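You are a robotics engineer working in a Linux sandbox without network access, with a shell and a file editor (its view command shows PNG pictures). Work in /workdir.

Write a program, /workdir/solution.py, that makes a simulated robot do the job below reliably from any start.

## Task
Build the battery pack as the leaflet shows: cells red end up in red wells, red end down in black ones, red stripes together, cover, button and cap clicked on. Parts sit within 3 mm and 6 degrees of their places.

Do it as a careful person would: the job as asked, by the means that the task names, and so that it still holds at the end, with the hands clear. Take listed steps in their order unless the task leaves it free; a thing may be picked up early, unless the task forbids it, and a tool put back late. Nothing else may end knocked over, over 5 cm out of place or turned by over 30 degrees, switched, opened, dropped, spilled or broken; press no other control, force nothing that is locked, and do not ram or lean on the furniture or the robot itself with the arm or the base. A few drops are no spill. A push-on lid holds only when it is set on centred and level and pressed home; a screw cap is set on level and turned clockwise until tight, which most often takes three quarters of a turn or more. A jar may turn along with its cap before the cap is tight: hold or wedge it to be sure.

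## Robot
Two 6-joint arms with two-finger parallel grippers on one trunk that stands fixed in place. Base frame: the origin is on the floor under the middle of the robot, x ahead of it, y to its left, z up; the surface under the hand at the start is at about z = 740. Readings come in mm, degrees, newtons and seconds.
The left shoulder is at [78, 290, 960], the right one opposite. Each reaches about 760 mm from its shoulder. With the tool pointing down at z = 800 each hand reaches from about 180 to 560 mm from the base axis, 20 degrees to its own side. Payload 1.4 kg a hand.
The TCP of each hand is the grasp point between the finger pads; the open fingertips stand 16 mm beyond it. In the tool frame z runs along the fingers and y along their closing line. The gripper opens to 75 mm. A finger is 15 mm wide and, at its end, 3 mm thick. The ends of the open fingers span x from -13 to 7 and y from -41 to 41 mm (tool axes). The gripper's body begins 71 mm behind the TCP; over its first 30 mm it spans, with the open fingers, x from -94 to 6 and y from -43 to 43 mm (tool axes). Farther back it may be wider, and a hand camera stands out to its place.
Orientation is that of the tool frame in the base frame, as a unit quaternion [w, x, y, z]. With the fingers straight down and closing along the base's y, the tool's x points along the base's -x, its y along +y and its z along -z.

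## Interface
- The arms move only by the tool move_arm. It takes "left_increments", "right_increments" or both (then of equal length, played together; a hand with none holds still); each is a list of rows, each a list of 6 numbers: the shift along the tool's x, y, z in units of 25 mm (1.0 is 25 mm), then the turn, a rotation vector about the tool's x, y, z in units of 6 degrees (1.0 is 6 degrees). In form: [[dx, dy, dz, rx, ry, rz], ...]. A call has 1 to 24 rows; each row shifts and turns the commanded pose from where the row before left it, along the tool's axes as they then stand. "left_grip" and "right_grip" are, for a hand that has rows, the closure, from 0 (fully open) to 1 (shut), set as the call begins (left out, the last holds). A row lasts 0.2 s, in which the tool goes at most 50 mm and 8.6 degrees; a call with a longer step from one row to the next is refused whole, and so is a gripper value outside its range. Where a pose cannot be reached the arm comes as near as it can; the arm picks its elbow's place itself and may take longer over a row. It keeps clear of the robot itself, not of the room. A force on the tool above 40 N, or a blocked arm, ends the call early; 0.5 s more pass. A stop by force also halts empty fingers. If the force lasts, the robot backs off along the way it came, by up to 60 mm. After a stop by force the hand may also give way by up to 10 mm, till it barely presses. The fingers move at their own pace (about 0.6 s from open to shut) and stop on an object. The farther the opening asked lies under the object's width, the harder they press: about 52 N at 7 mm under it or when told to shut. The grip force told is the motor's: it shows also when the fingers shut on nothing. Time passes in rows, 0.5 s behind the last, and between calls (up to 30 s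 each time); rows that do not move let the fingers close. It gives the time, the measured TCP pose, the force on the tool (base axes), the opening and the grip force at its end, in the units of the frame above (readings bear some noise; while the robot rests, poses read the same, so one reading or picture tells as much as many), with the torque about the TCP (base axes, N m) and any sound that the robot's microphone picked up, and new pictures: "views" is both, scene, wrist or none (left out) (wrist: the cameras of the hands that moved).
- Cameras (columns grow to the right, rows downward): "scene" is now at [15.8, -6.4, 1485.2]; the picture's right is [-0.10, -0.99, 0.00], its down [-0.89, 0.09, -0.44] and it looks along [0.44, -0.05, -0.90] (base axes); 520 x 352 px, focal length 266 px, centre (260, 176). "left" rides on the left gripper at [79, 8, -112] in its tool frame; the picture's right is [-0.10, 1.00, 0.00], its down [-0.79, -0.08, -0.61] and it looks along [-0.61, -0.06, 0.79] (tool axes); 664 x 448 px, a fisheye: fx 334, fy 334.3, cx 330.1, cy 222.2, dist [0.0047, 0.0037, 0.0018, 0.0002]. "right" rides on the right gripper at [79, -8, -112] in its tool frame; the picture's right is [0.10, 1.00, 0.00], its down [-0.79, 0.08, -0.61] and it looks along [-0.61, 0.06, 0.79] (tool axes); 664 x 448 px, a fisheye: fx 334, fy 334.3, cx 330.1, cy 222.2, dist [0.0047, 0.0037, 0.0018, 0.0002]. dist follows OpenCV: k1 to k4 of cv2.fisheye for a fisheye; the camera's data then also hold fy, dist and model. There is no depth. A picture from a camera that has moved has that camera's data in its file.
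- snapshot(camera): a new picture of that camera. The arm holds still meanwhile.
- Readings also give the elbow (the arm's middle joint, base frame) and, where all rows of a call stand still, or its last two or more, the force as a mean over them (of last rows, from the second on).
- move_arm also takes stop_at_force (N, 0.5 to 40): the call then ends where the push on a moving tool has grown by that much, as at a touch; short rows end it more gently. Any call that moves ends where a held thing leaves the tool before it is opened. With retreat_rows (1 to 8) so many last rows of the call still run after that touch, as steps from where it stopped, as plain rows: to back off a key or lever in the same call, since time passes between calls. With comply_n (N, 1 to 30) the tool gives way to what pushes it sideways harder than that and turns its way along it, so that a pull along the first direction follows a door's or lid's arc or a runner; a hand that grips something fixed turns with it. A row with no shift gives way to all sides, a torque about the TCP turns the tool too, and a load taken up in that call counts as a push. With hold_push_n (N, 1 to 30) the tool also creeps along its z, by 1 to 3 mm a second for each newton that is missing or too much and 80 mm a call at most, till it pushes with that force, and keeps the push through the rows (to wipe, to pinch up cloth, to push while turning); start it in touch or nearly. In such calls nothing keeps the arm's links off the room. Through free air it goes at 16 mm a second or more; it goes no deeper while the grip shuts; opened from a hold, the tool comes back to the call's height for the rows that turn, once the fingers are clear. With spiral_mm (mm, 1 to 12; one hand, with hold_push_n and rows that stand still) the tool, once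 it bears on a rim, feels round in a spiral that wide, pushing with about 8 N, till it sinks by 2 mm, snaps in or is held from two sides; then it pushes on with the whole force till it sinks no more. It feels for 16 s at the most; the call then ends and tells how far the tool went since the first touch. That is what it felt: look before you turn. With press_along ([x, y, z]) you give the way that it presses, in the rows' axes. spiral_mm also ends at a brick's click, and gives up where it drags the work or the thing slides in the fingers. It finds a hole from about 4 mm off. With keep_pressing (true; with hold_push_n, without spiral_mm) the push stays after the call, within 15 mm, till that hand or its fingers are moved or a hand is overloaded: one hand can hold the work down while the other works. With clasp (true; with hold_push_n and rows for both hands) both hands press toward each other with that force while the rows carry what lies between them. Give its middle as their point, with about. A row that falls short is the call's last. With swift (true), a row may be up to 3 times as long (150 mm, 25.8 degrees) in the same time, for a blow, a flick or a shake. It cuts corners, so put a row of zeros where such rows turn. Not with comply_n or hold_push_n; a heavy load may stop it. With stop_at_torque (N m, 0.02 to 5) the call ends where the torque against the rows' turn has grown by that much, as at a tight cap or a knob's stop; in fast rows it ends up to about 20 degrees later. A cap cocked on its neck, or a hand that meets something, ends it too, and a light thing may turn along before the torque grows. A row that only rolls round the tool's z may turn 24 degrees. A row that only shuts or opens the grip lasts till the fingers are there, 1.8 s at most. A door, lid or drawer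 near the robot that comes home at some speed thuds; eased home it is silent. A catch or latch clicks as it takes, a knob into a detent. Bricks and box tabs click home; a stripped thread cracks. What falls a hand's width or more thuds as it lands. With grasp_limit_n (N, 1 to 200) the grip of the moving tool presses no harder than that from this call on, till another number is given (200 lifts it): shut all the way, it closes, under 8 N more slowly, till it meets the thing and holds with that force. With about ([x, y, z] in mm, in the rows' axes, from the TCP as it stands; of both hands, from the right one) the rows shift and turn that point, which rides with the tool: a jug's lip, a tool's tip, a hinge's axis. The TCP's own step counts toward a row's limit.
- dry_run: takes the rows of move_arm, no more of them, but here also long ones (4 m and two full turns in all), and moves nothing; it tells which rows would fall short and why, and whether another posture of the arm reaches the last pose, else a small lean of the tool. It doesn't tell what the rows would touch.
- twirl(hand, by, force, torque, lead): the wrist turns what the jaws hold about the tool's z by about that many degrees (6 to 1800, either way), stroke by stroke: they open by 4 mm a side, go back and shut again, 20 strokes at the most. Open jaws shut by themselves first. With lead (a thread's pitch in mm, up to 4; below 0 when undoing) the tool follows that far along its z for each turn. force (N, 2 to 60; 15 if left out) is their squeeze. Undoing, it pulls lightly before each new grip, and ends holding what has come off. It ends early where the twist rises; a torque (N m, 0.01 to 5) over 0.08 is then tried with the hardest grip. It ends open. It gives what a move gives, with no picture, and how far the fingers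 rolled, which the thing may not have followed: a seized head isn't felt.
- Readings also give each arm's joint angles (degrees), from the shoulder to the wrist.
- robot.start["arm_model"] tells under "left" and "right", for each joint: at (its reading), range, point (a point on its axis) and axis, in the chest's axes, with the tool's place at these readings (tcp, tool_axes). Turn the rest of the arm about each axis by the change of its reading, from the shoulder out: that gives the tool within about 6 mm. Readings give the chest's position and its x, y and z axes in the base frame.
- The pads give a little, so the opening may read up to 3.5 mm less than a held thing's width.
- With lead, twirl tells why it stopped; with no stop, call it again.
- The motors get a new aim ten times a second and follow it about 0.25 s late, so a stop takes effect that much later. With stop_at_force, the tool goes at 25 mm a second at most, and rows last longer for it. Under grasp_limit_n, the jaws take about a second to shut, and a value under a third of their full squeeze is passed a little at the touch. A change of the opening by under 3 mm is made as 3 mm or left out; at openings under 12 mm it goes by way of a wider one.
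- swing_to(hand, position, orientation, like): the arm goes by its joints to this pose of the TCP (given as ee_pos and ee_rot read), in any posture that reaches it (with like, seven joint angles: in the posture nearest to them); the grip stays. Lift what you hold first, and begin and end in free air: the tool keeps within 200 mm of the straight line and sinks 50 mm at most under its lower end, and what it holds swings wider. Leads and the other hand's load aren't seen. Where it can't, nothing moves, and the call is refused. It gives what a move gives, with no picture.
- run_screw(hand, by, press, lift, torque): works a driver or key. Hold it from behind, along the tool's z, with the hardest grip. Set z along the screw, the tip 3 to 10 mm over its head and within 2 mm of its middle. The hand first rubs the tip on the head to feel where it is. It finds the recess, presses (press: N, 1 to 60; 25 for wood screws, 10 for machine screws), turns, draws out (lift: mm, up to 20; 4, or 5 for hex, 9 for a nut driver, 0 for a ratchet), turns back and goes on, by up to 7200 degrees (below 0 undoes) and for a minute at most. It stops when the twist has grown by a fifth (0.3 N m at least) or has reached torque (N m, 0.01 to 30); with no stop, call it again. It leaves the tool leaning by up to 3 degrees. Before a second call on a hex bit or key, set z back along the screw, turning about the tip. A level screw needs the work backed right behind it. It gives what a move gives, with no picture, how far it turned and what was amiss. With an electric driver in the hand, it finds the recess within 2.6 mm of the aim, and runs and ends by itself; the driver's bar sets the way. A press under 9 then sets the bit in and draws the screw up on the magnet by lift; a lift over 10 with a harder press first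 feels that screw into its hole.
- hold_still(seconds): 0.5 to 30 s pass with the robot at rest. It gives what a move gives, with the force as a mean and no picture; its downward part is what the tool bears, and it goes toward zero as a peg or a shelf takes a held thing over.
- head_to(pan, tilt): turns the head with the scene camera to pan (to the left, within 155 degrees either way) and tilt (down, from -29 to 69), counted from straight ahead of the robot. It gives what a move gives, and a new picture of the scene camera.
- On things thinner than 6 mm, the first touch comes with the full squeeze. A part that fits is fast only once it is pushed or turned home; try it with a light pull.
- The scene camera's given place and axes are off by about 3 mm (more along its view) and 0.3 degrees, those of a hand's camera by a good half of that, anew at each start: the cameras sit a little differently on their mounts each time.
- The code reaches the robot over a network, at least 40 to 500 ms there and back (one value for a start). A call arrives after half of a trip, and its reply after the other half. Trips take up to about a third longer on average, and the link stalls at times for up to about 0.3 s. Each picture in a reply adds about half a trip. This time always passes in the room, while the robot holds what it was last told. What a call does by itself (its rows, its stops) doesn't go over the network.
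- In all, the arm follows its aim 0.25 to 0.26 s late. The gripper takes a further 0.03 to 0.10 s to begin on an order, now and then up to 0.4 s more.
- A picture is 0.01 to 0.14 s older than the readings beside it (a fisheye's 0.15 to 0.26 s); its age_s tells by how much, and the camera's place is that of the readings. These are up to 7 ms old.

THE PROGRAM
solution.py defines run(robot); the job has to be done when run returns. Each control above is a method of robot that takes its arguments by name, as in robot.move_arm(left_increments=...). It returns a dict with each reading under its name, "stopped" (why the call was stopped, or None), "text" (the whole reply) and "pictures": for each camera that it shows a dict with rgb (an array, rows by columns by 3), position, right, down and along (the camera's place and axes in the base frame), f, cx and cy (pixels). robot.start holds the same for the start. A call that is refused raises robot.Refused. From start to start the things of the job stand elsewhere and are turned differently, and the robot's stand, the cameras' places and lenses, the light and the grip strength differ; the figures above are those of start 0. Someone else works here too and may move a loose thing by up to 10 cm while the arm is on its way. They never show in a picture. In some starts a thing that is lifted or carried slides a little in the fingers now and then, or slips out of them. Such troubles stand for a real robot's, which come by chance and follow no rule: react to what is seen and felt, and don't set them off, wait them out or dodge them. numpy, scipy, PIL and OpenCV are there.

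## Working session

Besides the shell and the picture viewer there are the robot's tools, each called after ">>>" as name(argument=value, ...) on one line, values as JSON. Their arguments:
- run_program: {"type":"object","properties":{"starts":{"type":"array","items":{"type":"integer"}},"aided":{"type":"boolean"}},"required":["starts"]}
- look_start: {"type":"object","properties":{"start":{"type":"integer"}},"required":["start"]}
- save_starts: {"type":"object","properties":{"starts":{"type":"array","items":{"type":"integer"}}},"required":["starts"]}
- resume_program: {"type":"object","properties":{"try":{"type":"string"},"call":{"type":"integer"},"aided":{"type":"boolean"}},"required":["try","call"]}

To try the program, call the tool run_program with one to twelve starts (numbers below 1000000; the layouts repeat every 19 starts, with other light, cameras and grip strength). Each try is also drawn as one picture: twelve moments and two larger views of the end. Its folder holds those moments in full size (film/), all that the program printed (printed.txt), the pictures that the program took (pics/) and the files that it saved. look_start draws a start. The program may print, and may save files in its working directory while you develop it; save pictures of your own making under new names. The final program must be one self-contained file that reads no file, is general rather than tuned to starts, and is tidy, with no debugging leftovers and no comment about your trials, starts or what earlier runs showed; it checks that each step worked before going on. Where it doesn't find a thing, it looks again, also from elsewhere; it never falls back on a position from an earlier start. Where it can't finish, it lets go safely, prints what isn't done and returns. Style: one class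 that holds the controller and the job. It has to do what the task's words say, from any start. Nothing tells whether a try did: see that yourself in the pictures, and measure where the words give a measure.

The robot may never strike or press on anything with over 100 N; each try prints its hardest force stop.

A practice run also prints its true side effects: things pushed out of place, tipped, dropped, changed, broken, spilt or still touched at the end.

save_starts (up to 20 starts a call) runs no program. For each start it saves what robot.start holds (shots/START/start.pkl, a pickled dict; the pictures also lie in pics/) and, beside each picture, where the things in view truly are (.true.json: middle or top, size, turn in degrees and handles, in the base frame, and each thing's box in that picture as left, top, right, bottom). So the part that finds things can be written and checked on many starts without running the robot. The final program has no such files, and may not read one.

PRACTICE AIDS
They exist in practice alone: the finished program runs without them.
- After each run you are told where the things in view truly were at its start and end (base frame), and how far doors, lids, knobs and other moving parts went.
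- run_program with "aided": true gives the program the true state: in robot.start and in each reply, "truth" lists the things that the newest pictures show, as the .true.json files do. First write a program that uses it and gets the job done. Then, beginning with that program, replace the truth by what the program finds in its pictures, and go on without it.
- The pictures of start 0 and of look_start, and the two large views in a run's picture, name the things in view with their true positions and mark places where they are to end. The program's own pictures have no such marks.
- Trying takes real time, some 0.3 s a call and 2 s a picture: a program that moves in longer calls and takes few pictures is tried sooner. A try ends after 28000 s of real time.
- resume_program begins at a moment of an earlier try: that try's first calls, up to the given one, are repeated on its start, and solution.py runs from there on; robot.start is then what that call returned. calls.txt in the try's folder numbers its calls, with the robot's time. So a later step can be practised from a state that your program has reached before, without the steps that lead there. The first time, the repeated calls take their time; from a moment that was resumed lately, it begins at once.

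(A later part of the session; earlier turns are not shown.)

```bash
cd /workdir && cat src/l_job.py
```

```text
    # ------------------------------------------------------------ taking and setting down

    def take(self, part, move):
        """Grasps a loose part and lifts it."""
        hand, grasp, part.pose = move.hand, move.grasp, move.taken
        met, _ = stages(grasp, part.pose, move.skew)
        self.attempt, self.focus = (hand, met), part.pose[:3, 3]
        view = self.go_to(hand, met @ shift(z=-BACK_OFF), move.opening)
        for back, cov in ((20, spread(1.5, 1.5, 0.5, 0.7, 0.7, 2)), (0, spread(0.7, 0.7, 0.3, 0.3, 0.3, 1))):
            gone = [part] * (self.refit(part, [view], cov) is False) + self.gone([view])
            if gone:
                self.loose = [t for t in self.loose if t not in gone]
                self.attempt, self.focus = self.attempt if part in gone else None, gone[0].pose[:3, 3]
                raise Setback(f"the {gone[0].model.name} is not where it was")
            met, shut = stages(grasp, part.pose, move.skew)
            if back:
                self.approach(hand, met @ shift(z=-back), 11)
                view = self.look(hand)
        for step, leeway in ((6, 0), (2, 3), (2, 4.5)):
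            if length(self.tool(hand)[:3, 3] - met[:3, 3]) > leeway:
                self.glide(hand, met, step=step)
        miss = twist_between(np.eye(4), inv(met) @ self.tool(hand))
        if length(miss[:3]) < 6:
            self.set_jaws(hand, 0)
        self.loose.remove(part)
        if not -4.5 < self.opening(hand) - grasp.width < 2.5:
            self.set_jaws(hand, move.opening)
            self.glide(hand, met @ shift(z=-BACK_OFF), step=12)
            raise Setback(f"the jaws missed the {part.model.name}")
        miss = moved(np.eye(4), miss * (1, 0, 1, 0, 1, 0))
        in_tool = inv(grasp.held @ miss)
        self.arms[hand].held = Record(model=part.model, grasp=grasp, gripped=in_tool, in_tool=in_tool)
        self.glide(hand, shut @ miss, shift(z=move.lift) @ shut @ miss, look=True)
        self.look(hand)

    def let_go(self, hand, opening):
        """Eases off and opens the jaws."""
        self.arms[hand].held = None
        self.push(hand, np.zeros((1, 3)))
        self.set_jaws(hand, opening)

    def set_down(self, hand, left):
        """Sets the held part down on the board at a given pose."""
        held = self.arms[hand].held
        met, shut = stages(held.grasp, left)
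        rest = shut @ inv(held.grasp.held)
        self.attempt, self.focus = (hand, met), left[:3, 3]
        self.go_to(hand, shift(z=22) @ rest @ inv(held.in_tool))
        self.glide(hand, shift(z=-2.5) @ rest @ inv(held.in_tool), step=5)
        self.let_go(hand, held.grasp.opening)
        met = self.tool(hand) @ inv(shut) @ met
        self.glide(hand, met, met @ shift(z=-BACK_OFF), step=10, look=True)
        part = thing(held.model, left)
        self.loose.append(part)
        if self.refit(part, [self.look(hand)], spread(3, 3, 0.5, 1, 1, 4)) is False:
            self.loose.remove(part)
            raise Setback(f"the {part.model.name} did not stay as it was set down")

    def put_aside(self, hand):
        """Sets the held part down wherever there is room."""
        held = self.arms[hand].held
        spots = free_spots(self.bench.pose, self.obstacles(), np.hypot(*held.model.high[:2]))
        places, costs, tips = resting_places(held.model, spots)
        tools = np.array([stages(held.grasp, place)[0] for place in places])
        costs = costs + TIP_COST * tips + barred_cost(hand, tools, self.barred)
        costs += posture_cost(hand, self.arms[hand].calibration, tools, held.grasp.opening, np.full(len(tools), LIFT))
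        for k in np.argsort(costs)[:np.isfinite(costs).sum()]:
            if np.isfinite(crowding_cost(tools[k, None], held.grasp.opening, self.obstacles(), 1.5)):
                return self.set_down(hand, places[k])
        raise Stuck(f"there is no room to set the {held.model.name} down")

    # ------------------------------------------------------------ putting parts into the pack

    def place_of(self, seat, view=None):
        """Where a seat is now; with a view, after a new measurement of what it sits on."""
        base = next(t for t in self.pack if t.model is seat.base)
        if view and self.refit(base, [view], spread(0.7, 0.7, 0.2, 0.1, 0.1, 0.5)):
            frame = base.pose @ inv(base.seat.place @ base.way_round)
            frame = shift(*frame[:2, 3], self.bench.pose[2, 3]) @ turn("z", heading(frame[:3, 0]))
            for t in self.pack:
                t.pose = frame @ t.seat.place @ t.way_round
        return self.pack[0].pose @ seat.place

    def height_over(self, hand, seat):
        """How far the held part's middle is above where it belongs."""
        carried = self.tool(hand) @ self.arms[hand].held.in_tool
        return (apply(carried, seat.part.middle) - apply(self.place_of(seat), seat.part.middle))[2]

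    def lower(self, hand, seat, aim):
        """Lowers the held part toward its seat in short stretches, as far as it goes. Tells whether it is down."""
        height = self.height_over(hand, seat)
        while True:
            goal = max(height - 16, seat.drop - 3)
            self.glide(hand, aim(height - 2), aim(goal), step=3, look=True)
            self.look(hand)
            height = self.height_over(hand, seat)
            if height > goal + 7 or goal <= seat.drop - 3:
                return height < seat.drop + min(0.55 * seat.rise, 3.5)

    def check_hold(self, hand, tool):
        """A part that has slid in the fingers goes on only if they hold it as before and can follow it to its seat."""
        held, opening = self.arms[hand].held, self.opening(hand)
        if length(twist_between(inv(held.grasp.held), held.in_tool)[3:]) > 6 or opening < held.grasp.width - 4.5:
            cost = posture_cost(hand, self.arms[hand].calibration, tool[None], opening, np.full(1, HOVER))
            if opening < held.grasp.width - 4.5 or np.isinf(cost + crowding_cost(tool[None], opening, self.obstacles(), -3)):
                raise Setback(f"the {held.model.name} has slid too far")

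    def work_in(self, hand, seat, way_round):
        """Brings the held part down into its seat. Where it lands on the rim, it feels round, then aims anew."""
        held, offset = self.arms[hand].held, OFFSETS[0]

        def aim(height, aside=0.0):
            return pose(offset + height * UP + aside * self.pack[0].pose[:3, 0]) @ self.place_of(seat) @ way_round @ inv(held.in_tool)

        self.attempt = hand, aim(seat.drop)
        self.check_hold(hand, aim(seat.drop))
        self.place_of(seat, self.go_to(hand, aim(seat.rise + HOVER, seat.aside)))
        self.check_hold(hand, aim(seat.drop))
        for offset in OFFSETS:
            self.approach(hand, aim(seat.rise + 5, seat.aside), 4)
            self.place_of(seat, self.look(hand))
            if self.lower(hand, seat, aim):
                return
            height = self.height_over(hand, seat)
            self.push(hand, SPIRAL - 3 * UP, aim(height))
            if self.height_over(hand, seat) < min(height, seat.rise) - 1 and self.lower(hand, seat, aim):
                return
            self.glide(hand, aim(seat.rise + 10), step=8)
        raise Setback(f"the {seat.part.name} does not go in")

    def press_home(self, hand):
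        """Bears down, harder each time, until the part clicks."""
        for most in (15, 24, 30):
            if not self.clicked:
                self.push(hand, -np.outer([*np.linspace(4, most, 5), most, most, most, most / 2, 2], UP))

    def press_on(self, part):
        """Presses a part home with shut fingertips."""
        touch = plan_touch(apply(part.pose, part.seat.press), self.obstacles(part), self.calibrations(), self.barred)
        if np.isinf(touch.cost):
            raise Setback(f"the {part.model.name} is out of reach")
        hand, tool = self.attempt = touch.hand, touch.tool
        self.go_to(hand, shift(z=LIFT) @ tool, 0)
        self.glide(hand, shift(z=-1) @ tool, step=4)
        self.press_home(hand)
        self.glide(hand, shift(z=BACK_OFF) @ tool, step=10)

    def sits(self, part, view):
        """Whether a part is seen in its place. In doubt, a picture from elsewhere decides."""
        views, middle = [view], pose(part.model.middle)
        for slack, doubt in ((0.8, 1), (1, 2.5)):
            self.place_of(part.seat, view)
            shown = self.refit(part, views, spread(1, 1, 2, 1.5, 1.5, 1.5) * doubt ** 2)
            error = twist_between(self.place_of(part.seat) @ part.way_round @ middle, part.pose @ middle)
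            if shown and max(length(error[:2]) / 2.5, abs(error[2]) / 2.5, length(error[3:5 + (part.model is not CELL)]) / 4.5) < slack:
                return True
            if slack < 1:
                view = self.look_at(apply(part.pose, part.model.middle), 220, unlike=views) or view
                views.append(view)
        if not shown:
            self.loose.remove(part)
        return False

    def insert(self, seat, move):
        """Works the held part into its seat, lets go, and checks that it sits or has clicked on."""
        hand, held = move.hand, self.arms[move.hand].held
        way_round = inv(shift(z=seat.drop) @ self.place_of(seat)) @ move.left
        self.focus, self.clicked = move.left[:3, 3], False
        self.work_in(hand, seat, way_round)
        if seat.press and length(apply(inv(held.in_tool), PADS)[:2]) < 15:
            self.press_home(hand)
        self.let_go(hand, held.grasp.width + SNUG)
        self.glide(hand, self.tool(hand) @ shift(z=-BACK_OFF), step=10, look=True)
        part = thing(seat.part, self.place_of(seat) @ way_round, seat=seat, way_round=way_round)
        self.loose.append(part)
        view = self.look(hand)
        if not (seat.press and self.clicked or self.sits(part, view)):
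            raise Setback(f"the {seat.part.name} does not sit in its place")
        if seat.press and not self.clicked:
            self.press_on(part)
        if seat.press and not self.clicked:
            self.unclicked = part
            raise Setback(f"the {seat.part.name} did not click")
        part.pose = self.place_of(seat) @ way_round
        self.loose.remove(part)
        self.pack.append(part)

    # ------------------------------------------------------------ the job

    def plan(self, seat, goal):
        """The part that is easiest to bring to a seat, with its first move. One that lies loose on the pack comes first."""
        parts = [t for t in self.loose if t.model is seat.part]
        on_pack = [t for t in parts if (abs(apply(inv(self.pack[0].pose) @ t.pose, t.model.middle)) < TRAY.high + (5, 5, 200)).all()]
        alike = [t for t in parts if t.pose[2, 2] * goal.pose[2, 2] > 0.5]
        for some, cramped in ((on_pack, True), (alike, False), (parts, False), (parts, True)):
            plans = [(part, plan_moves(part, goal, self.obstacles(part), self.bench.pose, self.calibrations(), self.barred,
                                       max(LIFT, (seat.rise + 8) * (part in on_pack)), cramped)) for part in some]
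            if any(moves for _, moves in plans):
                return min(((part, moves[0]) for part, moves in plans if moves), key=lambda plan: plan[1].cost)
        return None, None

    def advance(self, seat):
        """Makes the next move toward filling a seat. Tells whether it is filled."""
        goal = Record(pose=shift(z=seat.drop) @ self.place_of(seat), rise=seat.rise - seat.drop)
        for part in self.loose:
            if part.model is seat.part is BUTTON:
                self.find_top(part)
        part, move = self.plan(seat, goal)
        if move is None:
            for part in [t for t in self.loose if t.model is seat.part]:
                self.focus, self.barred = part.pose[:3, 3], self.barred[1:]
                self.loose.remove(part)
            raise Setback(f"no {seat.part.name} can be taken")
        self.take(part, move)
        if move.seats:
            self.insert(seat, move)
        else:
            self.set_down(move.hand, move.left)
        return move.seats

    def recover(self):
        """Empties the hands and finds what is missing."""
        for hand, arm in self.arms.items():
            if arm.held:
                self.put_aside(hand)
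        self.search_near(self.focus)
        if self.missing():
            self.search_everywhere()

    def install(self, seat):
        """Brings a part to its seat, and tries in other ways after each setback."""
        troubled = False
        for _ in range(12):
            try:
                self.attempt = None
                if troubled:
                    self.recover()
                troubled = False
                if self.advance(seat):
                    return
            except (Setback, self.robot.Refused, np.linalg.LinAlgError):
                troubled = True
                self.barred += [self.attempt] if self.attempt else []
        raise Stuck(f"the {seat.part.name} could not be put in its place")

    def withdraw(self):
        """Sets down whatever is held, and takes both arms aside."""
        for hand, arm in self.arms.items():
            for _ in range(3):
                try:
                    if arm.held:
                        self.put_aside(hand)
                except (Setback, Stuck):
                    self.barred += [self.attempt] if self.attempt else []
            if arm.held:
                self.let_go(hand, arm.held.grasp.opening)
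        for hand, arm in self.arms.items():
            if not arm.parked:
                self.park(hand)

    def build(self):
        try:
            self.find_furniture()
            self.search_everywhere()
            for seat in SEATS:
                self.install(seat)
        except Exception as reason:
            print(f"Stopped: {reason}. Not in place:", ", ".join(seat.part.name for seat in SEATS[len(self.pack[1:]):]))
        finally:
            self.withdraw()


def run(robot):
    PackBuilder(robot).build()
```

```bash
cd /workdir && cat src/k_robot.py
```

```text
# ---------------------------------------------------------------- the controller

UNMODELLED = spread(0.6, 0.6, 0.6, 0.2, 0.2, 0.2)
PARKED = np.array([-25.0, -22, 122, 78, 90, -25])
PADS = (0, 0, TIP - 4)  # where the fingers bear on a part
PAD_POINTS = [(x, 0, TIP - z) for x in (-6, 0, 6) for z in (0, 5, 10)]
SPIRAL = np.vstack([apply(turn("z", 60 * np.arange(22)), (1, 0, 0)) * np.linspace(0.6, 2.8, 22)[:, None], np.zeros((2, 3))])
OFFSETS = apply(turn("z", [0, 0, 0, 120, 240, 60, 180, 300]), (1, 0, 0)) * np.c_[[0, 0, 1.3, 1.3, 1.3, 2.3, 2.3, 2.3]]


class Setback(Exception):
    """A step has failed; it may be tried in another way."""


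class Stuck(Exception):
    """The job cannot go on."""


class PackBuilder:
    def __init__(self, robot):
        self.robot, self.reading = robot, robot.start
        self.arms = {hand: Record(command=self.read_pose(hand), droop=np.zeros(6), friction=FRICTION, bias=np.zeros(3),
                                  parked=False, held=None, calibration=UNCALIBRATED,
                                  cov=np.diag(CALIBRATION_SIGMA ** 2), sightings=[], nudge=np.eye(4),
                                  mount=inv(self.read_pose(hand)) @ make_view(robot.start["pictures"][hand]).pose,
                                  gain=np.ones(3, np.float32))
                     for hand in HANDS}
        self.bench, self.fixtures, self.furniture, self.pack, self.loose = None, None, [], [], []
        self.attempt, self.barred = None, []  # the hand and tool pose that are being tried, and those that have failed
        self.focus = None  # where a missing part is sought first
        self.clicked, self.unclicked = False, None  # whether a click was heard, and the part that sat but gave none

    # ------------------------------------------------------------ readings

    def order(self, control, **arguments):
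        """Calls one of the robot's controls, keeps its readings and listens for a click."""
        reply = getattr(self.robot, control)(**arguments)
        self.clicked |= any(sound in str(reply.get("heard")) for sound in ("snap", "click"))
        self.reading = reply if "clock" in reply else self.reading
        return reply

    def read_pose(self, hand):
        w, *vector = self.reading[hand + "_ee_rot"]
        return pose(self.reading[hand + "_ee_pos"], Rotation.from_quat([*vector, w]).as_matrix())

    def joints(self, hand):
        return joints_for(hand, self.read_pose(hand))

    def opening(self, hand):
        return max(0.0, self.reading[hand + "_width"])

    def tool(self, hand):
        """The true pose of the tool."""
        return true_tool(hand, self.arms[hand].calibration, self.joints(hand)) @ self.arms[hand].nudge

    def joints_to(self, hand, tool):
        return readings_for(hand, self.arms[hand].calibration, tool @ inv(self.arms[hand].nudge))

    def calibrations(self):
        return {hand: arm.calibration for hand, arm in self.arms.items()}

    def things(self, *but):
        return [t for t in self.furniture + self.pack + self.loose if t not in but]

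    def obstacles(self, *but):
        return self.things(*but) + [self.fixtures]

    # ------------------------------------------------------------ moving

    def play(self, commands, opening=None, look=False):
        """Sends joint angles, one set for each row, to one hand or both. Tells whether all rows ran."""
        rows = {}
        for hand, joints in commands.items():
            last, rows[hand] = self.arms[hand].command, []
            for T in tool_at(hand, joints):
                for step in line_between(last, T, 48, 8.3):
                    rows[hand].append((twist_between(np.eye(4), inv(last) @ step) / np.repeat([25, 6], 3), step))
                    last = step
        count = max(map(len, rows.values())) + 2 * look
        for first in range(0, count, 24):
            arguments = {"views": "wrist" if look and first + 24 >= count else "none"}
            for hand, all_rows in rows.items():
                some = (all_rows + [(np.zeros(6), all_rows[-1][1])] * count)[first:min(first + 24, count)]
                arguments[hand + "_increments"] = [row.round(6).tolist() for row, _ in some]
                self.arms[hand].command = some[-1][1]
                if opening is not None:
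                    arguments[hand + "_grip"] = float(np.clip(1 - opening / 75, 0, 1))
            reply = self.order("move_arm", **arguments)
            stopped = reply["stopped"] or ""
            if stopped or "out of reach" in reply["text"]:
                for hand in commands:
                    self.focus = self.tool(hand)[:3, 3]
                    self.anchor(hand)
                    if "left the tool" in stopped and self.arms[hand].held:
                        self.lose(hand)
                return False
        return True

    def anchor(self, hand):
        """Makes the arm's present pose its commanded one."""
        self.arms[hand].command = self.read_pose(hand)
        try:
            self.order("swing_to", hand=hand, position=self.reading[hand + "_ee_pos"],
                       orientation=self.reading[hand + "_ee_rot"], like=self.reading[hand + "_joint angles"])
        except self.robot.Refused:
            pass

    def follow(self, hand, joints, opening=None, look=False):
        """Leads the joints through the given angles, each ahead of its droop and friction, and learns both."""
        arm = self.arms[hand]
        leads = [np.clip((joints_for(hand, arm.command) - arm.droop - self.joints(hand)) / arm.friction, -1, 1)]
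        for change in np.diff(np.vstack([self.joints(hand), joints]), axis=0):
            leads.append(np.clip(leads[-1] + change / 0.08, -1, 1))
        arm.parked = False
        done = self.play({hand: joints + arm.droop + arm.friction * leads[1:]}, opening, look)
        miss, error = self.read_pose(hand)[:3, 3] - tool_at(hand, joints[-1])[:3, 3], joints[-1] - self.joints(hand)
        if done and length(miss) < 7 and miss[2] < 2.5:
            arm.droop = np.clip(arm.droop + 0.12 * error, -0.8, 0.8)
            arm.friction = np.clip(arm.friction + 0.05 * error * leads[-1], 0.4 * FRICTION, 2 * FRICTION)
        return done

    def glide(self, hand, *tools, step=8, opening=None, look=False):
        """Moves the tool in straight lines through the given poses."""
        poses = [line_between(a, b, step, step / 2) for a, b in zip((self.tool(hand), *tools), tools)]
        return self.follow(hand, self.joints_to(hand, pose(self.arms[hand].bias) @ np.vstack(poses)), opening, look)

    def approach(self, hand, tool, step):
        """Glides toward the work through free air. What the tool clearly misses by is made up for until it travels on."""
        arm = self.arms[hand]
        self.glide(hand, tool, step=step, look=True)
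        miss = (self.tool(hand) - tool)[:3, 3]
        arm.bias = np.clip(arm.bias - 0.6 * unit(miss) * max(0, length(miss) - 1.2), -3, 3)

    def push(self, hand, forces, tool=None):
        """Bears on what the fingers touch with one force for each row, by commanding the soft joints beyond it."""
        q = self.joints(hand) if tool is None else self.joints_to(hand, pose(self.arms[hand].bias) @ tool)
        frames = joint_frames(hand, q)
        beyond = np.degrees(torques(hand, frames, apply(frames[-1], PADS), forces) / STIFFNESS)
        self.play({hand: q + self.arms[hand].droop + beyond})

    def set_jaws(self, hand, opening):
        self.play({hand: joints_for(hand, self.arms[hand].command)[None]}, opening)

    def travel(self, hand, joints, opening=None, look=False):
        """Goes through free air to the given joint angles, with the other arm out of the way. An empty hand keeps high."""
        arm, other = self.arms[hand], HANDS[hand == "left"]
        if not self.arms[other].parked and joints is not PARKED:
            self.park(other)
        arm.bias, width = np.zeros(3), max(self.opening(hand), opening or 0)
        cloud = np.vstack([hand_cloud(width), *([part_cloud(arm.held.model, arm.held.in_tool)] if arm.held else [])])
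        lowest = self.bench.pose[2, 3] + (0 if arm.held else 95)
        for leeway in (7, 12, 12):
            path = find_path(hand, arm.calibration, self.joints(hand), joints, cloud, width, self.obstacles(), lowest)
            done = self.follow(hand, paced(path), opening, look)
            if length(tool_at(hand, joints)[:3, 3] - self.read_pose(hand)[:3, 3]) < leeway:
                return True
            if done:
                self.anchor(hand)
            if arm.held:
                self.look(hand)
        return False

    def go_to(self, hand, tool, opening=None):
        """Travels to a tool pose and looks."""
        if not self.travel(hand, self.joints_to(hand, tool), opening, look=True):
            raise Setback("the arm did not get there")
        return self.look(hand)

    def park(self, hand):
        self.travel(hand, PARKED)
        self.arms[hand].parked = True

    # ------------------------------------------------------------ looking

    def picture(self, hand):
        pictures = self.reading["pictures"]
        return pictures.pop(hand) if hand in pictures else self.order("snapshot", camera=hand)["pictures"][hand]

    def find_mount(self, hand, picture):
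        """The fingers in the picture tell how the camera sits on the hand."""
        arm, (*fingers, palm) = self.arms[hand], hand_things(np.eye(4), self.opening(hand))
        cov = spread(0.9, 0.9, 3, 0.03, 0.03, 0.03, axes=arm.mount)
        fit = fit_camera(make_view(picture, arm.mount), fingers, [palm], cov, reaches=(10, 6, 3))
        arm.mount = fit.pose if fit.support > 0.5 else arm.mount

    def look(self, hand):
        """A picture of the hand's camera. It tells the camera's true pose, and how a part lies in the fingers."""
        arm, q = self.arms[hand], self.joints(hand)
        view = make_view(self.picture(hand), self.tool(hand) @ arm.mount)
        view.blockers, view.gain = hand_things(self.tool(hand), self.opening(hand)), arm.gain
        if arm.held:
            self.see_grip(hand, view)
        view = from_elsewhere(view, true_tool(hand, arm.calibration, q) @ arm.mount)
        motion = camera_motion(hand, arm.calibration, q, arm.mount)
        marks, strain = [self.bench, *self.pack], length(arm.command[:3, 3] - self.read_pose(hand)[:3, 3])
        unmodelled = UNMODELLED * max(1, strain / 6) ** 2
        fit = find_camera(view, marks, self.things(*marks), motion @ arm.cov @ motion.T + unmodelled)
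        if fit.support > 0.55 and fit.count > 30:
            weight = np.linalg.inv(np.linalg.inv(fit.information + 1e-6 * np.eye(6)) + unmodelled)
            arm.sightings.append(Record(q=q, camera=fit.pose, weight=weight))
            arm.calibration, arm.cov = calibrate(hand, arm.calibration, arm.sightings, arm.mount)
            view = from_elsewhere(view, fit.pose)
        arm.nudge = inv(true_tool(hand, arm.calibration, q)) @ view.pose @ inv(arm.mount)
        balance(view, self.things())
        arm.gain = view.gain
        return view

    def lose(self, hand):
        name, self.arms[hand].held = self.arms[hand].held.model.name, None
        self.focus, self.attempt = self.tool(hand)[:3, 3], None
        raise Setback(f"the {name} slipped out")

    def see_grip(self, hand, view):
        """Measures the held part's pose in the fingers: near to how it was gripped, unless the picture clearly says otherwise."""
        held, tool, others = self.arms[hand].held, self.tool(hand), self.things()
        lever = apply(tool @ held.in_tool, held.model.middle) - apply(tool, PADS)
        sunk, fit, slid = inv(tool) @ shift(z=-10) @ tool @ held.in_tool, None, False
        for start, scale, enough in ((held.gripped, 0.6, 0.72), (held.in_tool, 1.5, 0.72), (held.in_tool, 4, 0.6), (sunk, 5, 0)):
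            cov = spread(scale, 0.3 * scale, 0.8 * scale, 0.6 * scale, 2.2 * scale, 0.6 * scale, axes=tool, lever=lever)
            trial = fit_things([thing(held.model, tool @ start)], [view], others, cov, True, (4, 3, 2))
            at_pads = distance_to(apply(tool, PAD_POINTS), [thing(held.model, trial.pose)], 10).min() < 2.5
            if fit is None or at_pads and trial.support > fit.support + 0.07 and not presence(
                    thing(held.model, trial.pose), view, others, [thing(held.model, fit.pose)]) < 0.5:
                fit, slid = trial, fit is not None
            if fit.support > enough:
                break
        unseen = held.grasp.width < THIN and fit.support < 0.6 and presence(thing(held.model, fit.pose), view, others) < 0.4
        if unseen or self.opening(hand) < min(held.grasp.width - 4.5, 3):
            self.lose(hand)
        if fit.support > 0.45:
            held.in_tool = moved(held.in_tool, twist_between(held.in_tool, inv(tool) @ fit.pose) * (1 if slid else 0.6))
            held.gripped = held.in_tool if slid else held.gripped
        view.blockers.append(thing(held.model, tool @ held.in_tool))

    def refit(self, part, views, cov):
        """Measures a part's pose anew. Tells whether the pictures show it there; None if it is hidden."""
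        others = self.things(part)
        fit = fit_things([part], views, others, cov, True, (4, 3, 2))
        shares = [share for share in (presence(thing(part.model, fit.pose), view, others) for view in views) if share >= 0]
        share = np.mean(shares or 0.6)
        if fit.count < 25 and not shares:
            return None
        shown = bool(fit.support > (0.4 if share > 0.8 else 0.5 if share > 0.55 else 0.72))
        part.pose = fit.pose if shown else part.pose
        return shown

    def look_at(self, point, distance=300, hands=HANDS, unlike=(), side=None):
        """A picture of a point from where a hand gets easily: from a given side, or not from where the given views were taken."""
        options = []
        for hand in hands:
            tools, cost = viewpoints(hand, self.arms[hand].mount, point, distance)
            q, eyes = self.joints_to(hand, tools), apply(tools, self.arms[hand].mount[:3, 3])
            cost = cost + np.maximum(0, -SIDE[hand] * point[1] / 40) + 2 * self.arms[hand].parked
            cost += 20 * (cast(self.furniture, point + 20 * UP, unit(eyes - point)).depth < distance)
            cost += 0 if side is None else (angle_between(eyes - point, side) / 6) ** 2
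            for view in unlike:
                cost += 12 * np.exp(-(angle_between(eyes - point, view.pose[:3, 3] - point) / 20) ** 2)
            options += [(cost[k], hand, tools[k], q[k]) for k in np.flatnonzero((range_left(q) > 4) & (body_room(hand, q, 0) > 12))]
        for _, hand, tool, q in sorted(options, key=lambda option: option[0]):
            if clearance(tool, hand_cloud(0), self.obstacles()) > 25 and self.travel(hand, q, opening=0, look=True):
                return self.look(hand)
        return None

    # ------------------------------------------------------------ finding

    def find_furniture(self):
        """With both arms aside, the head camera finds the bench and the leaflet."""
        for hand in HANDS:
            self.find_mount(hand, self.reading["pictures"].pop(hand))
        self.play({hand: np.linspace(self.joints(hand), PARKED, 9)[1:] for hand in HANDS})
        for hand in HANDS:
            self.anchor(hand)
            self.arms[hand].parked = True
        for pan, tilt in ((0, 62), (15, 55), (-15, 55), (0, 68), (0, 45)):
            view = make_view(self.order("head_to", pan=pan, tilt=tilt)["pictures"]["scene"])
            fit = find_bench(view, 740 + BOARD_HEIGHT)
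            if fit.support > 0.6:
                break
        else:
            raise Stuck("the bench is not to be seen")
        self.bench, self.fixtures, self.focus = thing(BENCH, fit.pose), thing(FIXTURES, fit.pose), fit.pose[:3, 3]
        self.pack = [thing(TRAY, fit.pose, seat=TRAY_SEAT, way_round=np.eye(4))]
        self.furniture = [self.bench, thing(LEAFLET, find_leaflet(view, fit.pose).pose), thing(TRUNK, np.eye(4)),
                          *(thing(shape, fit.pose) for shape in (GROUND, STAND, SURROUNDINGS))]

    def missing(self):
        """The models of the parts whose whereabouts are not known."""
        wanted = [seat.part for seat in SEATS]
        for t in self.pack[1:] + self.loose + [arm.held for arm in self.arms.values() if arm.held]:
            wanted.remove(t.model)
        return wanted

    def gone(self, views, within=330):
        """The loose parts that the views show to be no longer where they were."""
        def is_gone(part):
            near, others = [view for view in views if length(view.pose[:3, 3] - part.pose[:3, 3]) < within], self.things(part)
            shares = [share for share in (presence(part, view, others) for view in near) if share >= 0]
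            return np.mean(shares or 1) < 0.45 and fit_things([part], near, others, UNMODELLED).support < 0.55

        return [part for part in self.loose if is_gone(part)]

    def search(self, views):
        """Forgets the parts that are gone and looks in the views for the missing ones, the large ones first."""
        gone = self.gone(views, 450)
        self.loose = [part for part in self.loose if part not in gone]
        for group in ((COVER, CIRCUIT), (COVER, CIRCUIT, CRADLE, CELL), (), (), None):
            wanted = [shape for shape in self.missing() if not group or shape in group]
            if wanted and (group is None or len(self.missing()) > 3):
                self.loose += find_parts(wanted, views, self.things(), self.bench.pose, thorough=group is None)

    def search_near(self, point):
        views = []
        while self.missing() and len(views) < 4:
            view = self.look_at(point * (1, 1, 0) + UP * self.bench.pose[2, 3], unlike=views)
            if view is None:
                break
            views.append(view)
            if len(views) > 1:
                self.search(views)

    def search_everywhere(self):
        """Pictures of the whole bench, each half by the hand on its side."""
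        spots = ((70, -70), (110, -170), (280, -170), (430, -130), (380, 50), (230, 60), (60, 60))
        views = [self.look_at(apply(self.bench.pose, (-SIDE[hand] * x, y, 0)), hands=[hand]) for hand in HANDS for x, y in spots]
        self.search([view for view in views if view])


    def find_top(self, button):
        """The button's long faces are alike but for the ribs on its top. Turns its frame to the likeliest of them."""
        rolls = pose(BUTTON.middle) @ turn("y", np.arange(0, 360, 90)) @ pose(-BUTTON.middle)
        scores = np.full(4, np.nan)
        for corner in sorted((button.pose @ turn("y", np.arange(45, 360, 90)))[:, :3, 2], key=lambda corner: corner[0]):
            if corner[2] > -0.3 and not (scores > 3.2).any():
                view = self.look_at(apply(button.pose, BUTTON.middle), 175, side=unit(corner * (1, 1, 0)) + UP)
                if view and self.refit(button, [view], spread(1.5, 1.5, 0.5, 0.7, 0.7, 2)):
                    scores = np.fmax(scores, [ribbing(thing(BUTTON, T), view, self.things(button)) for T in button.pose @ rolls])
        merit = np.nan_to_num(np.maximum(scores - 2.2, -1.2)) + (-3 if button is self.unclicked else 1.5, 0, -0.2, 0)
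        button.pose, self.unclicked = button.pose @ rolls[merit.argmax()], None
```

```bash
cd /workdir && cat src/h_plan.py
```

```text
# ---------------------------------------------------------------- ways to hold the parts

TIP = FINGER_SECTIONS[0][0]
FRONT_CORNER = shift(-FINGER_SECTIONS[0][1], 0, -TIP)  # the tool, seen from the fingertips' corner on the camera's side
LEANS = range(-45, 46, 15)
BACK_OFF = 50  # the fingers come and go in a straight line from this far back
THIN, SKEWS = 3, np.array([0, 16, -16, 32, -32])  # the jaws may meet a thin wall askew: it turns as they shut


def grip(T, width, cost, gap):
    """A grasp; held is the tool's pose in the part. A part that rests with `up` on top is met at another pose, and rocks."""
    return Record(held=T, met=T, rocked=T, up=np.zeros(3), width=width, opening=min(width + gap, 75), cost=cost)


def pinches(site, width, bite, leans=LEANS, cost=0.0, gap=14):
    """Grasps that close along the site's y and come down its z, or lean; the tips end `bite` below the site."""
    grasps = []
    for lean in leans:
        beyond = (bite - 6 * abs(np.sin(np.radians(lean)))) / np.cos(np.radians(lean)) if abs(lean) < 40 else bite - 2.5
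        grasps += [grip(site @ turn("y", lean) @ POINTING_DOWN @ turn("z", flip) @ shift(z=beyond - TIP),
                        width, cost + (lean / 30) ** 2, gap) for flip in (0, 180)]
    return grasps


def all_round(middle, long, width, high, bite, cost=1.0):
    """Grasps across the width of a box, at its sides and its corners."""
    grasps = []
    for quarter, (a, b) in enumerate([(long, high), (high, long)] * 2):
        x, z, side = max(a / 2 - bite, 0), max(b / 2 - bite, 0), middle @ turn("y", 90 * quarter)
        grasps += pinches(side @ shift(z=z), width, bite, (-30, 0, 30), cost)
        grasps += pinches(side @ shift(x, 0, z) @ turn("y", 45), width, bite / 1.4, (-10, 0, 10), cost + 1)
    return grasps


def all_ways(middle, size, bite):
    """Grasps of a box across each of its widths that the jaws can span."""
    axes = ((turn("z", 90), (1, 0, 2)), (np.eye(4), (0, 1, 2)), (turn("x", 90), (0, 2, 1)))
    return [grasp for frame, order in axes if size[order[1]] < 62
            for grasp in all_round(middle @ frame, *np.take(size, order), bite)]


def edge_pinches(long, width, thick, cost, frame=np.eye(4)):
    """Grasps of a plate that lies upside down: across its width, at either end."""
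    ends = [frame @ turn("z", side) @ shift(long / 2 - inset, 0, thick / 2) @ turn("y", 180 - lean)
            for side in (0, 180) for lean, inset in ((15, 7), (35, 6), (52, 5), (68, 5), (85, 6))]
    return [grasp for end in ends for grasp in pinches(end, width, 3, (0,), cost)]


def rocking_pinches(rim, width, bite, leans, heel, cost):
    """Pinches of a level wall at its rim by a hand that slants down to it. As the jaws shut, the part rocks up on its heel."""
    grasps = []
    for slant in (15, 30):
        span = (width + bite * np.sin(np.radians(slant))) / np.cos(np.radians(slant))
        for grasp in pinches(rim @ shift(z=-bite / 2), width, bite / 2, leans, cost + slant / 30, span - width + 11):
            local, grasp.up = inv(rim) @ grasp.held @ shift(3.5), rim[:3, 1]
            grasp.met = rim @ shift(y=-width / 2) @ turn("x", -slant) @ shift(y=span / 2) @ local
            grasp.held = rim @ local @ shift(z=0.1 * slant)
            grasp.rocked = rim @ pose(heel) @ turn("x", -slant) @ inv(rim @ pose(heel)) @ grasp.held
            grasps += [grasp] * int(local[2, 0] < 0.01)
    return grasps


def lying_cover_grasps():
    """On its side the cover is too wide for the jaws. They take a wall at the open end, or what lies beside the window."""
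    grasps = []
    for side in (np.eye(4), turn("z", 180)):
        ends = [(x, 2, 26, 1, *spot) for x in (59, -59) for spot in ((20, -14, 11.7), (30, -5, 15), (45, 5, 18))]
        ends += [(-42.75 * side[0, 0], 34.5, 16, -1, *spot) for spot in ((25, -7, 75.5), (35, -5, 70.5), (45, 0, 68))]
        for x, width, gap, inward, lean, y, z in ends:
            corner = side @ shift(x, y, z) @ turn("x", 90 - inward * lean) @ turn("z", 90 * inward)
            grasps.append(grip(corner @ FRONT_CORNER, width, 1.5, gap))
        grasps += rocking_pinches(side @ shift(-11 * side[0, 0], 21.5, 81), 14, 8, (-30, -15, 0, 15, 30), (0, -50, -81), 1)
        grasps += rocking_pinches(side @ shift(0, 27.5, 0) @ turn("y", 180), 2, 14, (-40, -20, 0, 20, 40), (0, -56, -81), 2)
    return grasps


def well_pinches():
    """Grasps of the cradle with one finger in a middle well, as deep as it fits, and the other outside an end or a side."""
    grasps, in_well = [], shift(0, 12, 21)
    for lean, depth, ahead, cost in ((0, 4.2, 7.9, 20), (10, 6, 6.6, 5), (20, 6.6, 5, 4), (30, 6.6, 3.4, 5)):
        fingers = shift(-ahead, 0, 24.6 - depth) @ turn("y", -lean) @ POINTING_DOWN @ FRONT_CORNER
        grasps += [grip(shift(31.3, y) @ turn("z", side) @ fingers, 49.7, cost, 11)
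                   for y in (-PITCH / 2, PITCH / 2) for side in (-90, 90)]
        for side in (0, 180):
            for slant in (0, 10, 20):
                grasp = grip(shift(y=20) @ turn("z", side) @ fingers, 9, cost + 1 + slant / 4, 7 + slant / 5)
                grasp.up, grasp.met = UP, in_well @ turn("x", -slant) @ inv(in_well) @ grasp.held
                grasp.rocked = grasp.met
                grasps.append(grasp)
    return grasps


def describe(part, name, symmetry, grasps, usual=(), odd=(), tipping=(), lookalikes=()):
    """Adds what the finder and the planner know of a part.

    It rests upright, in the usual other ways, or in odd ones; let go in a tipping pose, it falls upright.
    """
    part.name, part.grasps, part.turns = name, grasps, turn("z", np.arange(symmetry) * 360 / symmetry)
    part.rests, part.odd_rests, part.tipping = [np.eye(4), *usual], list(odd), list(tipping)
    part.lookalikes = [np.eye(4), *lookalikes]
    part.skews = SKEWS[:1 + 4 * any(grasp.width < THIN for grasp in grasps)]


FLIPPED, SIDES, ENDS = turn("x", 180), turn("x", np.array([90, -90])), turn("y", np.array([90, -90]))
describe(CRADLE, "cradle", 2, [g for x in (0, -21.5, 21.5) for g in pinches(shift(x, 0, 19.5), 48, 5, cost=abs(x) / 40)]
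         + well_pinches() + all_ways(shift(z=12.3), (112, 48, 24.6), 6), odd=(FLIPPED, SIDES[0], ENDS[0]))
describe(CELL, "cell", 24, [g for end in (shift(z=59.5), shift(z=5.5) @ FLIPPED) for g in pinches(end, 18, 5.5, range(0, 31, 15))]
         + [g for end in (shift(z=57), shift(z=8) @ FLIPPED) for g in pinches(end, 18, 4.5, (45, 55))]
         + pinches(shift(z=32.5) @ ENDS[0], 18, 4.5, (-30, -15, 0, 15, 30), 1)
         + pinches(shift(z=32.5) @ SIDES[0], 65, 4.5, (0,), 3), usual=(FLIPPED, SIDES[0]))
describe(CARRIER, "contact carrier", 1, [g for x in (0, 22) for g in pinches(shift(x, 0, 6.5), 47.6, 4, cost=x / 40)]
         + [g for x, y in PINS for s in (1, -1) for a in range(0, 180, 30)
            for g in pinches(shift(x, s * y, 20.5) @ turn("z", a), 5.2, 5, (-30, 0, 30), 5)]
         + all_round(shift(z=5.3), 112, 47.6, 10.7, 4.5), odd=(FLIPPED, *SIDES, *ENDS))
for bar, bar_name, on_end in ((NARROW_BAR, "narrow bus bar", 95.7), (WIDE_BAR, "wide bus bar", 135)):
    describe(bar, bar_name, 2, pinches(shift(z=8), 1.2, 4.5) + edge_pinches(*np.ptp(bar.corners, axis=0)[:2], 0.6, 12)
             + edge_pinches(*np.ptp(bar.corners, axis=0)[1::-1], 0.6, 12, turn("z", 90)),
             odd=(turn("x", 147), turn("y", on_end)), tipping=[turn(axis, angle) for axis in "xy" for angle in (35, 50, 62)],
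             lookalikes=[turn("z", 90)] * (bar is WIDE_BAR))
describe(CIRCUIT, "circuit board", 1, [g for a in (0, 90) for g in pinches(shift(-11, 0, 11.5) @ turn("z", a), 25.3, 5.5)]
         + edge_pinches(111.8, 48.9, 1.2, 12), odd=(FLIPPED, turn("y", 164)), tipping=turn("y", np.array([-70, -55, 55, 70])))
describe(COVER, "cover", 1, [g for x in (0, -25, 25) for g in pinches(shift(x, 0, 68), 57, 10, cost=abs(x) / 40, gap=18)]
         + all_round(shift(z=40.5), 120, 57, 81, 13) + lying_cover_grasps(), usual=SIDES, odd=(FLIPPED, *ENDS),
         lookalikes=[shift(z=81) @ FLIPPED])
describe(BUTTON, "button", 2, pinches(shift(z=11.5), 23.9, 4) + pinches(shift(z=11.5) @ turn("z", 90), 16.1, 4)
         + all_ways(shift(z=7.7), (16.1, 23.9, 15.5), 4), odd=(SIDES[0], ENDS[0]))
describe(CAP, "cap", 4, pinches(shift(z=9), 34, 3.7) + all_ways(shift(z=6.3), (34, 34, 12.7), 4), odd=(SIDES[0],))


def seat(part, base, x=0.0, y=0.0, z=0.0, rise=15.0, drop=0.0, aside=0.0, press=None, flipped=False):
    """A part's place in the pack and what it sits on.

    The seat's mouth lies `rise` above that place, and the part is let go `drop` above it. It comes down to the
    mouth `aside` along the pack, clear of the posts. A part that clicks on is pressed at the point `press`.
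    """
    return Record(part=part, base=base, place=shift(x, y, z + 65 * flipped) @ turn("x", 180 * flipped), rise=rise, drop=drop,
                  aside=aside, press=press)


TRAY_SEAT = seat(TRAY, None)
SEATS = [seat(CRADLE, TRAY, z=2.9, rise=11.3),
         *(seat(CELL, CRADLE, x, y, 4.8, rise=22.7, drop=13, flipped=not red) for x, y, red in WELLS),
         seat(CARRIER, CRADLE, z=61.6, rise=8.2),
         *(seat(bar, CARRIER, x, z=72.3, rise=2.6, aside=aside)
           for bar, (x, _), aside in zip((NARROW_BAR, WIDE_BAR, WIDE_BAR), POCKETS, (-4, 4, -4))),
         seat(CIRCUIT, CARRIER, z=86.3, rise=4),
         seat(COVER, TRAY, z=15.2, rise=76, press=(14, 0, 81)),
         seat(BUTTON, COVER, 42.4, z=97.2, rise=5, press=(0, 0, 15.5)),
         seat(CAP, COVER, -11, z=96.7, rise=10, press=(0, 0, 12.7))]


# ---------------------------------------------------------------- choosing hands, grasps and stops

STOP_COST, TIP_COST = 7.0, 25.0
SNUG = 8.0  # how far the jaws open beyond a part where room is scarce
LIFT, HOVER = 25.0, 14.0  # how far a part is lifted from its rest, and held over the mouth of its seat


def free_spots(bench, things, radius, count=12):
    """Well spread places on the board with most room round them."""
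    half = np.divide(BOARD_SIZE, 2) - 0.75 * radius - 8
    grid = np.stack(np.meshgrid(np.arange(-half[0], half[0], 12), np.arange(-half[1], half[1], 12)), -1).reshape(-1, 2)
    points = apply(bench, np.c_[grid + BOARD_MIDDLE, np.zeros(len(grid))])
    others = [t for t in things if t.model not in FLOORS]
    room = distance_to(points + 10 * UP, others, radius + 60) - radius
    room -= np.maximum(0, abs(points[:, 1]) - 250) / 4 + abs(points[:, 0] - 370) / 30
    spots = []
    while len(spots) < count and room.max() > -0.3 * radius - 5:
        spots.append(points[room.argmax()])
        room[length(points - spots[-1]) < 60] = -np.inf
    return spots


def resting_places(shape, spots):
    """The ways to set a part down at some spots, how unwelcome each is, and whether the part tips upright there."""
    places, costs, tips = [], [], []
    for k, rest in enumerate(shape.rests + shape.odd_rests + shape.tipping):
        corners = apply(rest, shape.corners)
        low, size = corners.min(0), np.ptp(corners, axis=0)
        upright = abs(rest[2, 2]) > 0.99
        for yaw in range(0, 360 // len(shape.turns) if upright else 360, 20):
            places += [pose(spot) @ turn("z", yaw) @ pose(-low - size * (0.5, 0.5, 0)) @ rest for spot in spots]
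            costs += [0.5 * size[2] / size[:2].min() + 2 * (k >= len(shape.rests)) + 6 * (shape is CELL and not upright)] * len(spots)
            tips += [k >= len(shape.rests + shape.odd_rests)] * len(spots)
    return np.reshape(places, (-1, 4, 4)), np.array(costs), np.array(tips, bool)


def posture_cost(hand, calibration, tools, opening, rise):
    """How awkward it is to come to tool poses in a straight line, and to rise from them; infinite out of reach."""
    stages = np.stack([tools, tools @ shift(z=-BACK_OFF), pose(np.multiply.outer(rise, UP)) @ tools])
    q = joints_for(hand, inv(shoulder_error(hand, calibration)) @ stages) - calibration[6:12]
    left, room = range_left(q).min(0), np.full(len(tools), -np.inf)
    fine = left > 3
    room[fine] = body_room(hand, readings_for(hand, calibration, stages[:, fine]), np.broadcast_to(opening, len(tools))[fine]).min(0)
    stretched = 12 * np.exp((27 - q[..., 2].min(0)) / 5)
    cost = 3 * np.exp(-left / 5) + stretched + ((q[0, :, 4] - 90) / 45) ** 2 + (q[0, :, 5] / 110) ** 2
    return np.where(room > -8, cost + 8 * np.exp(-room.clip(-8) / 7), np.inf)


def crowding_cost(tools, opening, things, least):
    """How near the open hand comes to things on its straight way to tool poses; infinite where it would touch."""
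    floor = [t for t in things if t.model in FLOORS]
    stages, cloud = tools[:, None] @ shift(z=-np.array([0, 15, BACK_OFF])), hand_cloud(opening)
    room = clearance(stages, cloud, [t for t in things if t.model not in (*FLOORS, TRUNK)], 14).min(1)
    floor_room = clearance(tools, cloud, floor, 14)
    blind = clearance(tools, SIGHT_LINE, [t for t in things if t.model is TRUNK], 14) < 0
    cost = 8 * np.exp(-(room - least) / 3) + 2 * np.exp(-floor_room / 2) + 4 * blind
    return np.where((room > least) & (floor_room > 0), cost, np.inf)


def barred_cost(hand, tools, barred):
    """Tool poses near those that have failed are shunned."""
    return 6.0 * sum(1.0 * (length(twist_between(tools, tool) / [15, 15, 15, 12, 12, 12]) < 1)
                     for name, tool in barred if name == hand and len(tools)) ** 2


def askew(tools, skew):
    """Tool poses turned about the upright line through the fingertips."""
    tips = tools @ shift(z=TIP - 3)
    return moved(tips, np.multiply.outer(skew, np.eye(6)[5])) @ shift(z=3 - TIP)


def stages(grasp, rest, skew=0):
    """The tool's poses at a resting part, with the jaws open and with them shut."""
    rocks = rest[2, :3] @ grasp.up > 0.7
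    return askew(rest @ np.array([grasp.met, grasp.rocked] if rocks else [grasp.held] * 2), skew)


def plan_moves(part, goal, things, bench, calibrations, barred, lift=LIFT, cramped=False):
    """The cheapest chain of moves that brings a loose part to its seat, or None.

    Each move names a hand, a grasp and the part's pose as it is taken and as it is let go; between two moves the
    part rests on the board. Costs for each place (0 the start, 1 the seat, then the stops), way round, hand and
    grasp are spread by value iteration, and the room at a place is only checked once a chain uses it. barred lists
    tool poses that have failed. A cramped part is taken with as little room as the fingers have at a seat.
    """
    shape, grasps = part.model, part.model.grasps
    held, met, up, own, openings = (np.array([getattr(g, name) for g in grasps])
                                    for name in ("held", "met", "up", "cost", "opening"))
    thin = np.array([g.width < THIN and g.met is g.held for g in grasps])
    turns, skews = np.tile(shape.turns, (len(shape.skews), 1, 1)), shape.skews.repeat(len(shape.turns))
    stops, stop_costs, tips = resting_places(shape, free_spots(bench, things, np.hypot(*shape.high[:2])))
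    start = part.pose @ turn("z", (shape is CELL) * heading(part.pose[2]))
    places = np.vstack([[start, goal.pose], stops])
    rises = np.r_[lift, goal.rise + HOVER, np.full(len(stops), LIFT)]
    costs = np.full((len(places), len(turns), 2, len(grasps)), np.inf)
    outline = np.array([[apply(T, hand_cloud(g.opening)[OUTLINE, :3]) for g, T in zip(grasps, some)] for some in (held, met)])
    checked = np.zeros((len(places), len(grasps)), bool)

    def tools_at(place, way, grasp):
        rests = places[place] @ turns[way]
        rocks = ((rests[:, 2, :3] * up[grasp]).sum(-1) > 0.7) & (place != 1)
        return askew(rests @ np.where(rocks[:, None, None], met[grasp], held[grasp]), skews[way])

    def weigh(some):
        ups = (places[some, None] @ turns)[..., 2, :]
        lowest = (np.einsum("ptc,kgnc->kptgn", ups[..., :3], outline) - hand_cloud(0)[OUTLINE, 3]).min(-1).max(0) + ups[..., 3:]
        place, way, grasp = np.nonzero((lowest > bench[2, 3] - BOARD_HEIGHT * (some < 2)[:, None, None])
                                       & ((skews == 0)[:, None] | (some == 0)[:, None, None] & thin))
        tools = tools_at(some[place], way, grasp)
        for h, hand in enumerate(HANDS):
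            cost = posture_cost(hand, calibrations[hand], tools, openings[grasp], rises[some[place]])
            cost += own[grasp] / 2 + abs(skews[way]) / 8 + barred_cost(hand, tools, barred)
            costs[some[place], way, h, grasp] = cost

    def leeway(place, grasp):
        snug = place == 1 or place == 0 and cramped and grasp.met is grasp.held
        return (grasp.width + SNUG, -1.5) if snug else (grasp.opening, 1.5)

    def check(place, grasp):
        ways, checked[place, grasp] = np.flatnonzero(np.isfinite(costs[place, :, :, grasp]).any(1)), True
        if len(ways):
            tools = tools_at(place, ways, grasp)
            opening, least = leeway(place, grasps[grasp])
            poses = tools @ inv(held[grasp]) if place == 0 else places[place]
            room = clearance(poses, part_cloud(shape, np.eye(4)), [t for t in things if t.model not in FLOORS])
            touches = room < (10 if place > 1 else np.where(skews[ways] == 0, -np.inf, 3))
            costs[place, ways, :, grasp] += np.where(touches, np.inf, crowding_cost(tools, opening, things, least))[:, None]

    def cheapest():
        best, to_go, chains = costs.min(1), np.r_[np.inf, 0, np.where(tips & (start[2, 2] < 0.3), TIP_COST + stop_costs, np.inf)], []
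        for _ in range(4):
            holding = best + to_go[:, None, None]
            taking = (best + holding.min(0)).reshape(len(places), -1)
            chains.append((holding.argmin(0), taking.argmin(1), taking[0].min()))
            to_go = np.r_[np.inf, np.inf, np.where(tips, np.inf, taking[2:].min(1) + STOP_COST + stop_costs)]
        count = int(np.argmin([total for _, _, total in chains]))
        place, chain = 0, []
        for target, choice, _ in chains[count::-1]:
            h, grasp = divmod(choice[place], len(grasps))
            chain.append((place, target[h, grasp], h, grasp))
            place = target[h, grasp]
        return chain, chains[count][2]

    weigh(np.arange(2))
    with_stops = False
    while True:
        chain, total = cheapest()
        fresh = {(place, grasp) for *ends, _, grasp in chain for place in ends if not checked[place, grasp]}
        if np.isfinite(total) and fresh:
            for entry in fresh:
                check(*entry)
        elif total > STOP_COST + 3 and len(stops) and not with_stops:
            with_stops = True
            for some in np.array_split(np.arange(2, len(places)), 1 + costs.size // 30000):
                weigh(some)
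        else:
            break
    moves = []
    for first, last, h, grasp in chain if np.isfinite(total) else ():
        taken, left = costs[[first, last], :, h, grasp].argmin(1)
        moves.append(Record(hand=HANDS[h], grasp=grasps[grasp], seats=last == 1, cost=total, skew=skews[taken],
                            opening=leeway(first, grasps[grasp])[0], lift=rises[first],
                            taken=places[first] @ turns[taken], left=places[last] @ turns[left]))
    return moves or None


def plan_touch(point, things, calibrations, barred):
    """The hand, its tool's pose and the cost of bringing the shut fingertips down on a point."""
    yaw, lean, slant = (a.ravel() for a in np.meshgrid(np.arange(0, 360, 30), (0, 15, 30, 45), (0, -20, 20)))
    tools = pose(point) @ turn("z", yaw) @ turn("x", slant) @ turn("y", -lean) @ POINTING_DOWN @ shift(3) @ FRONT_CORNER
    costs = ((lean - 15) / 20) ** 2 + (slant / 15) ** 2 + crowding_cost(tools, 0, things, 1.5)
    costs = costs + [posture_cost(hand, calibrations[hand], tools, 0, np.full(len(tools), LIFT)) + barred_cost(hand, tools, barred)
                     for hand in HANDS]
    h, k = np.unravel_index(costs.argmin(), costs.shape)
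    return Record(hand=HANDS[h], tool=tools[k], cost=costs[h, k])
```

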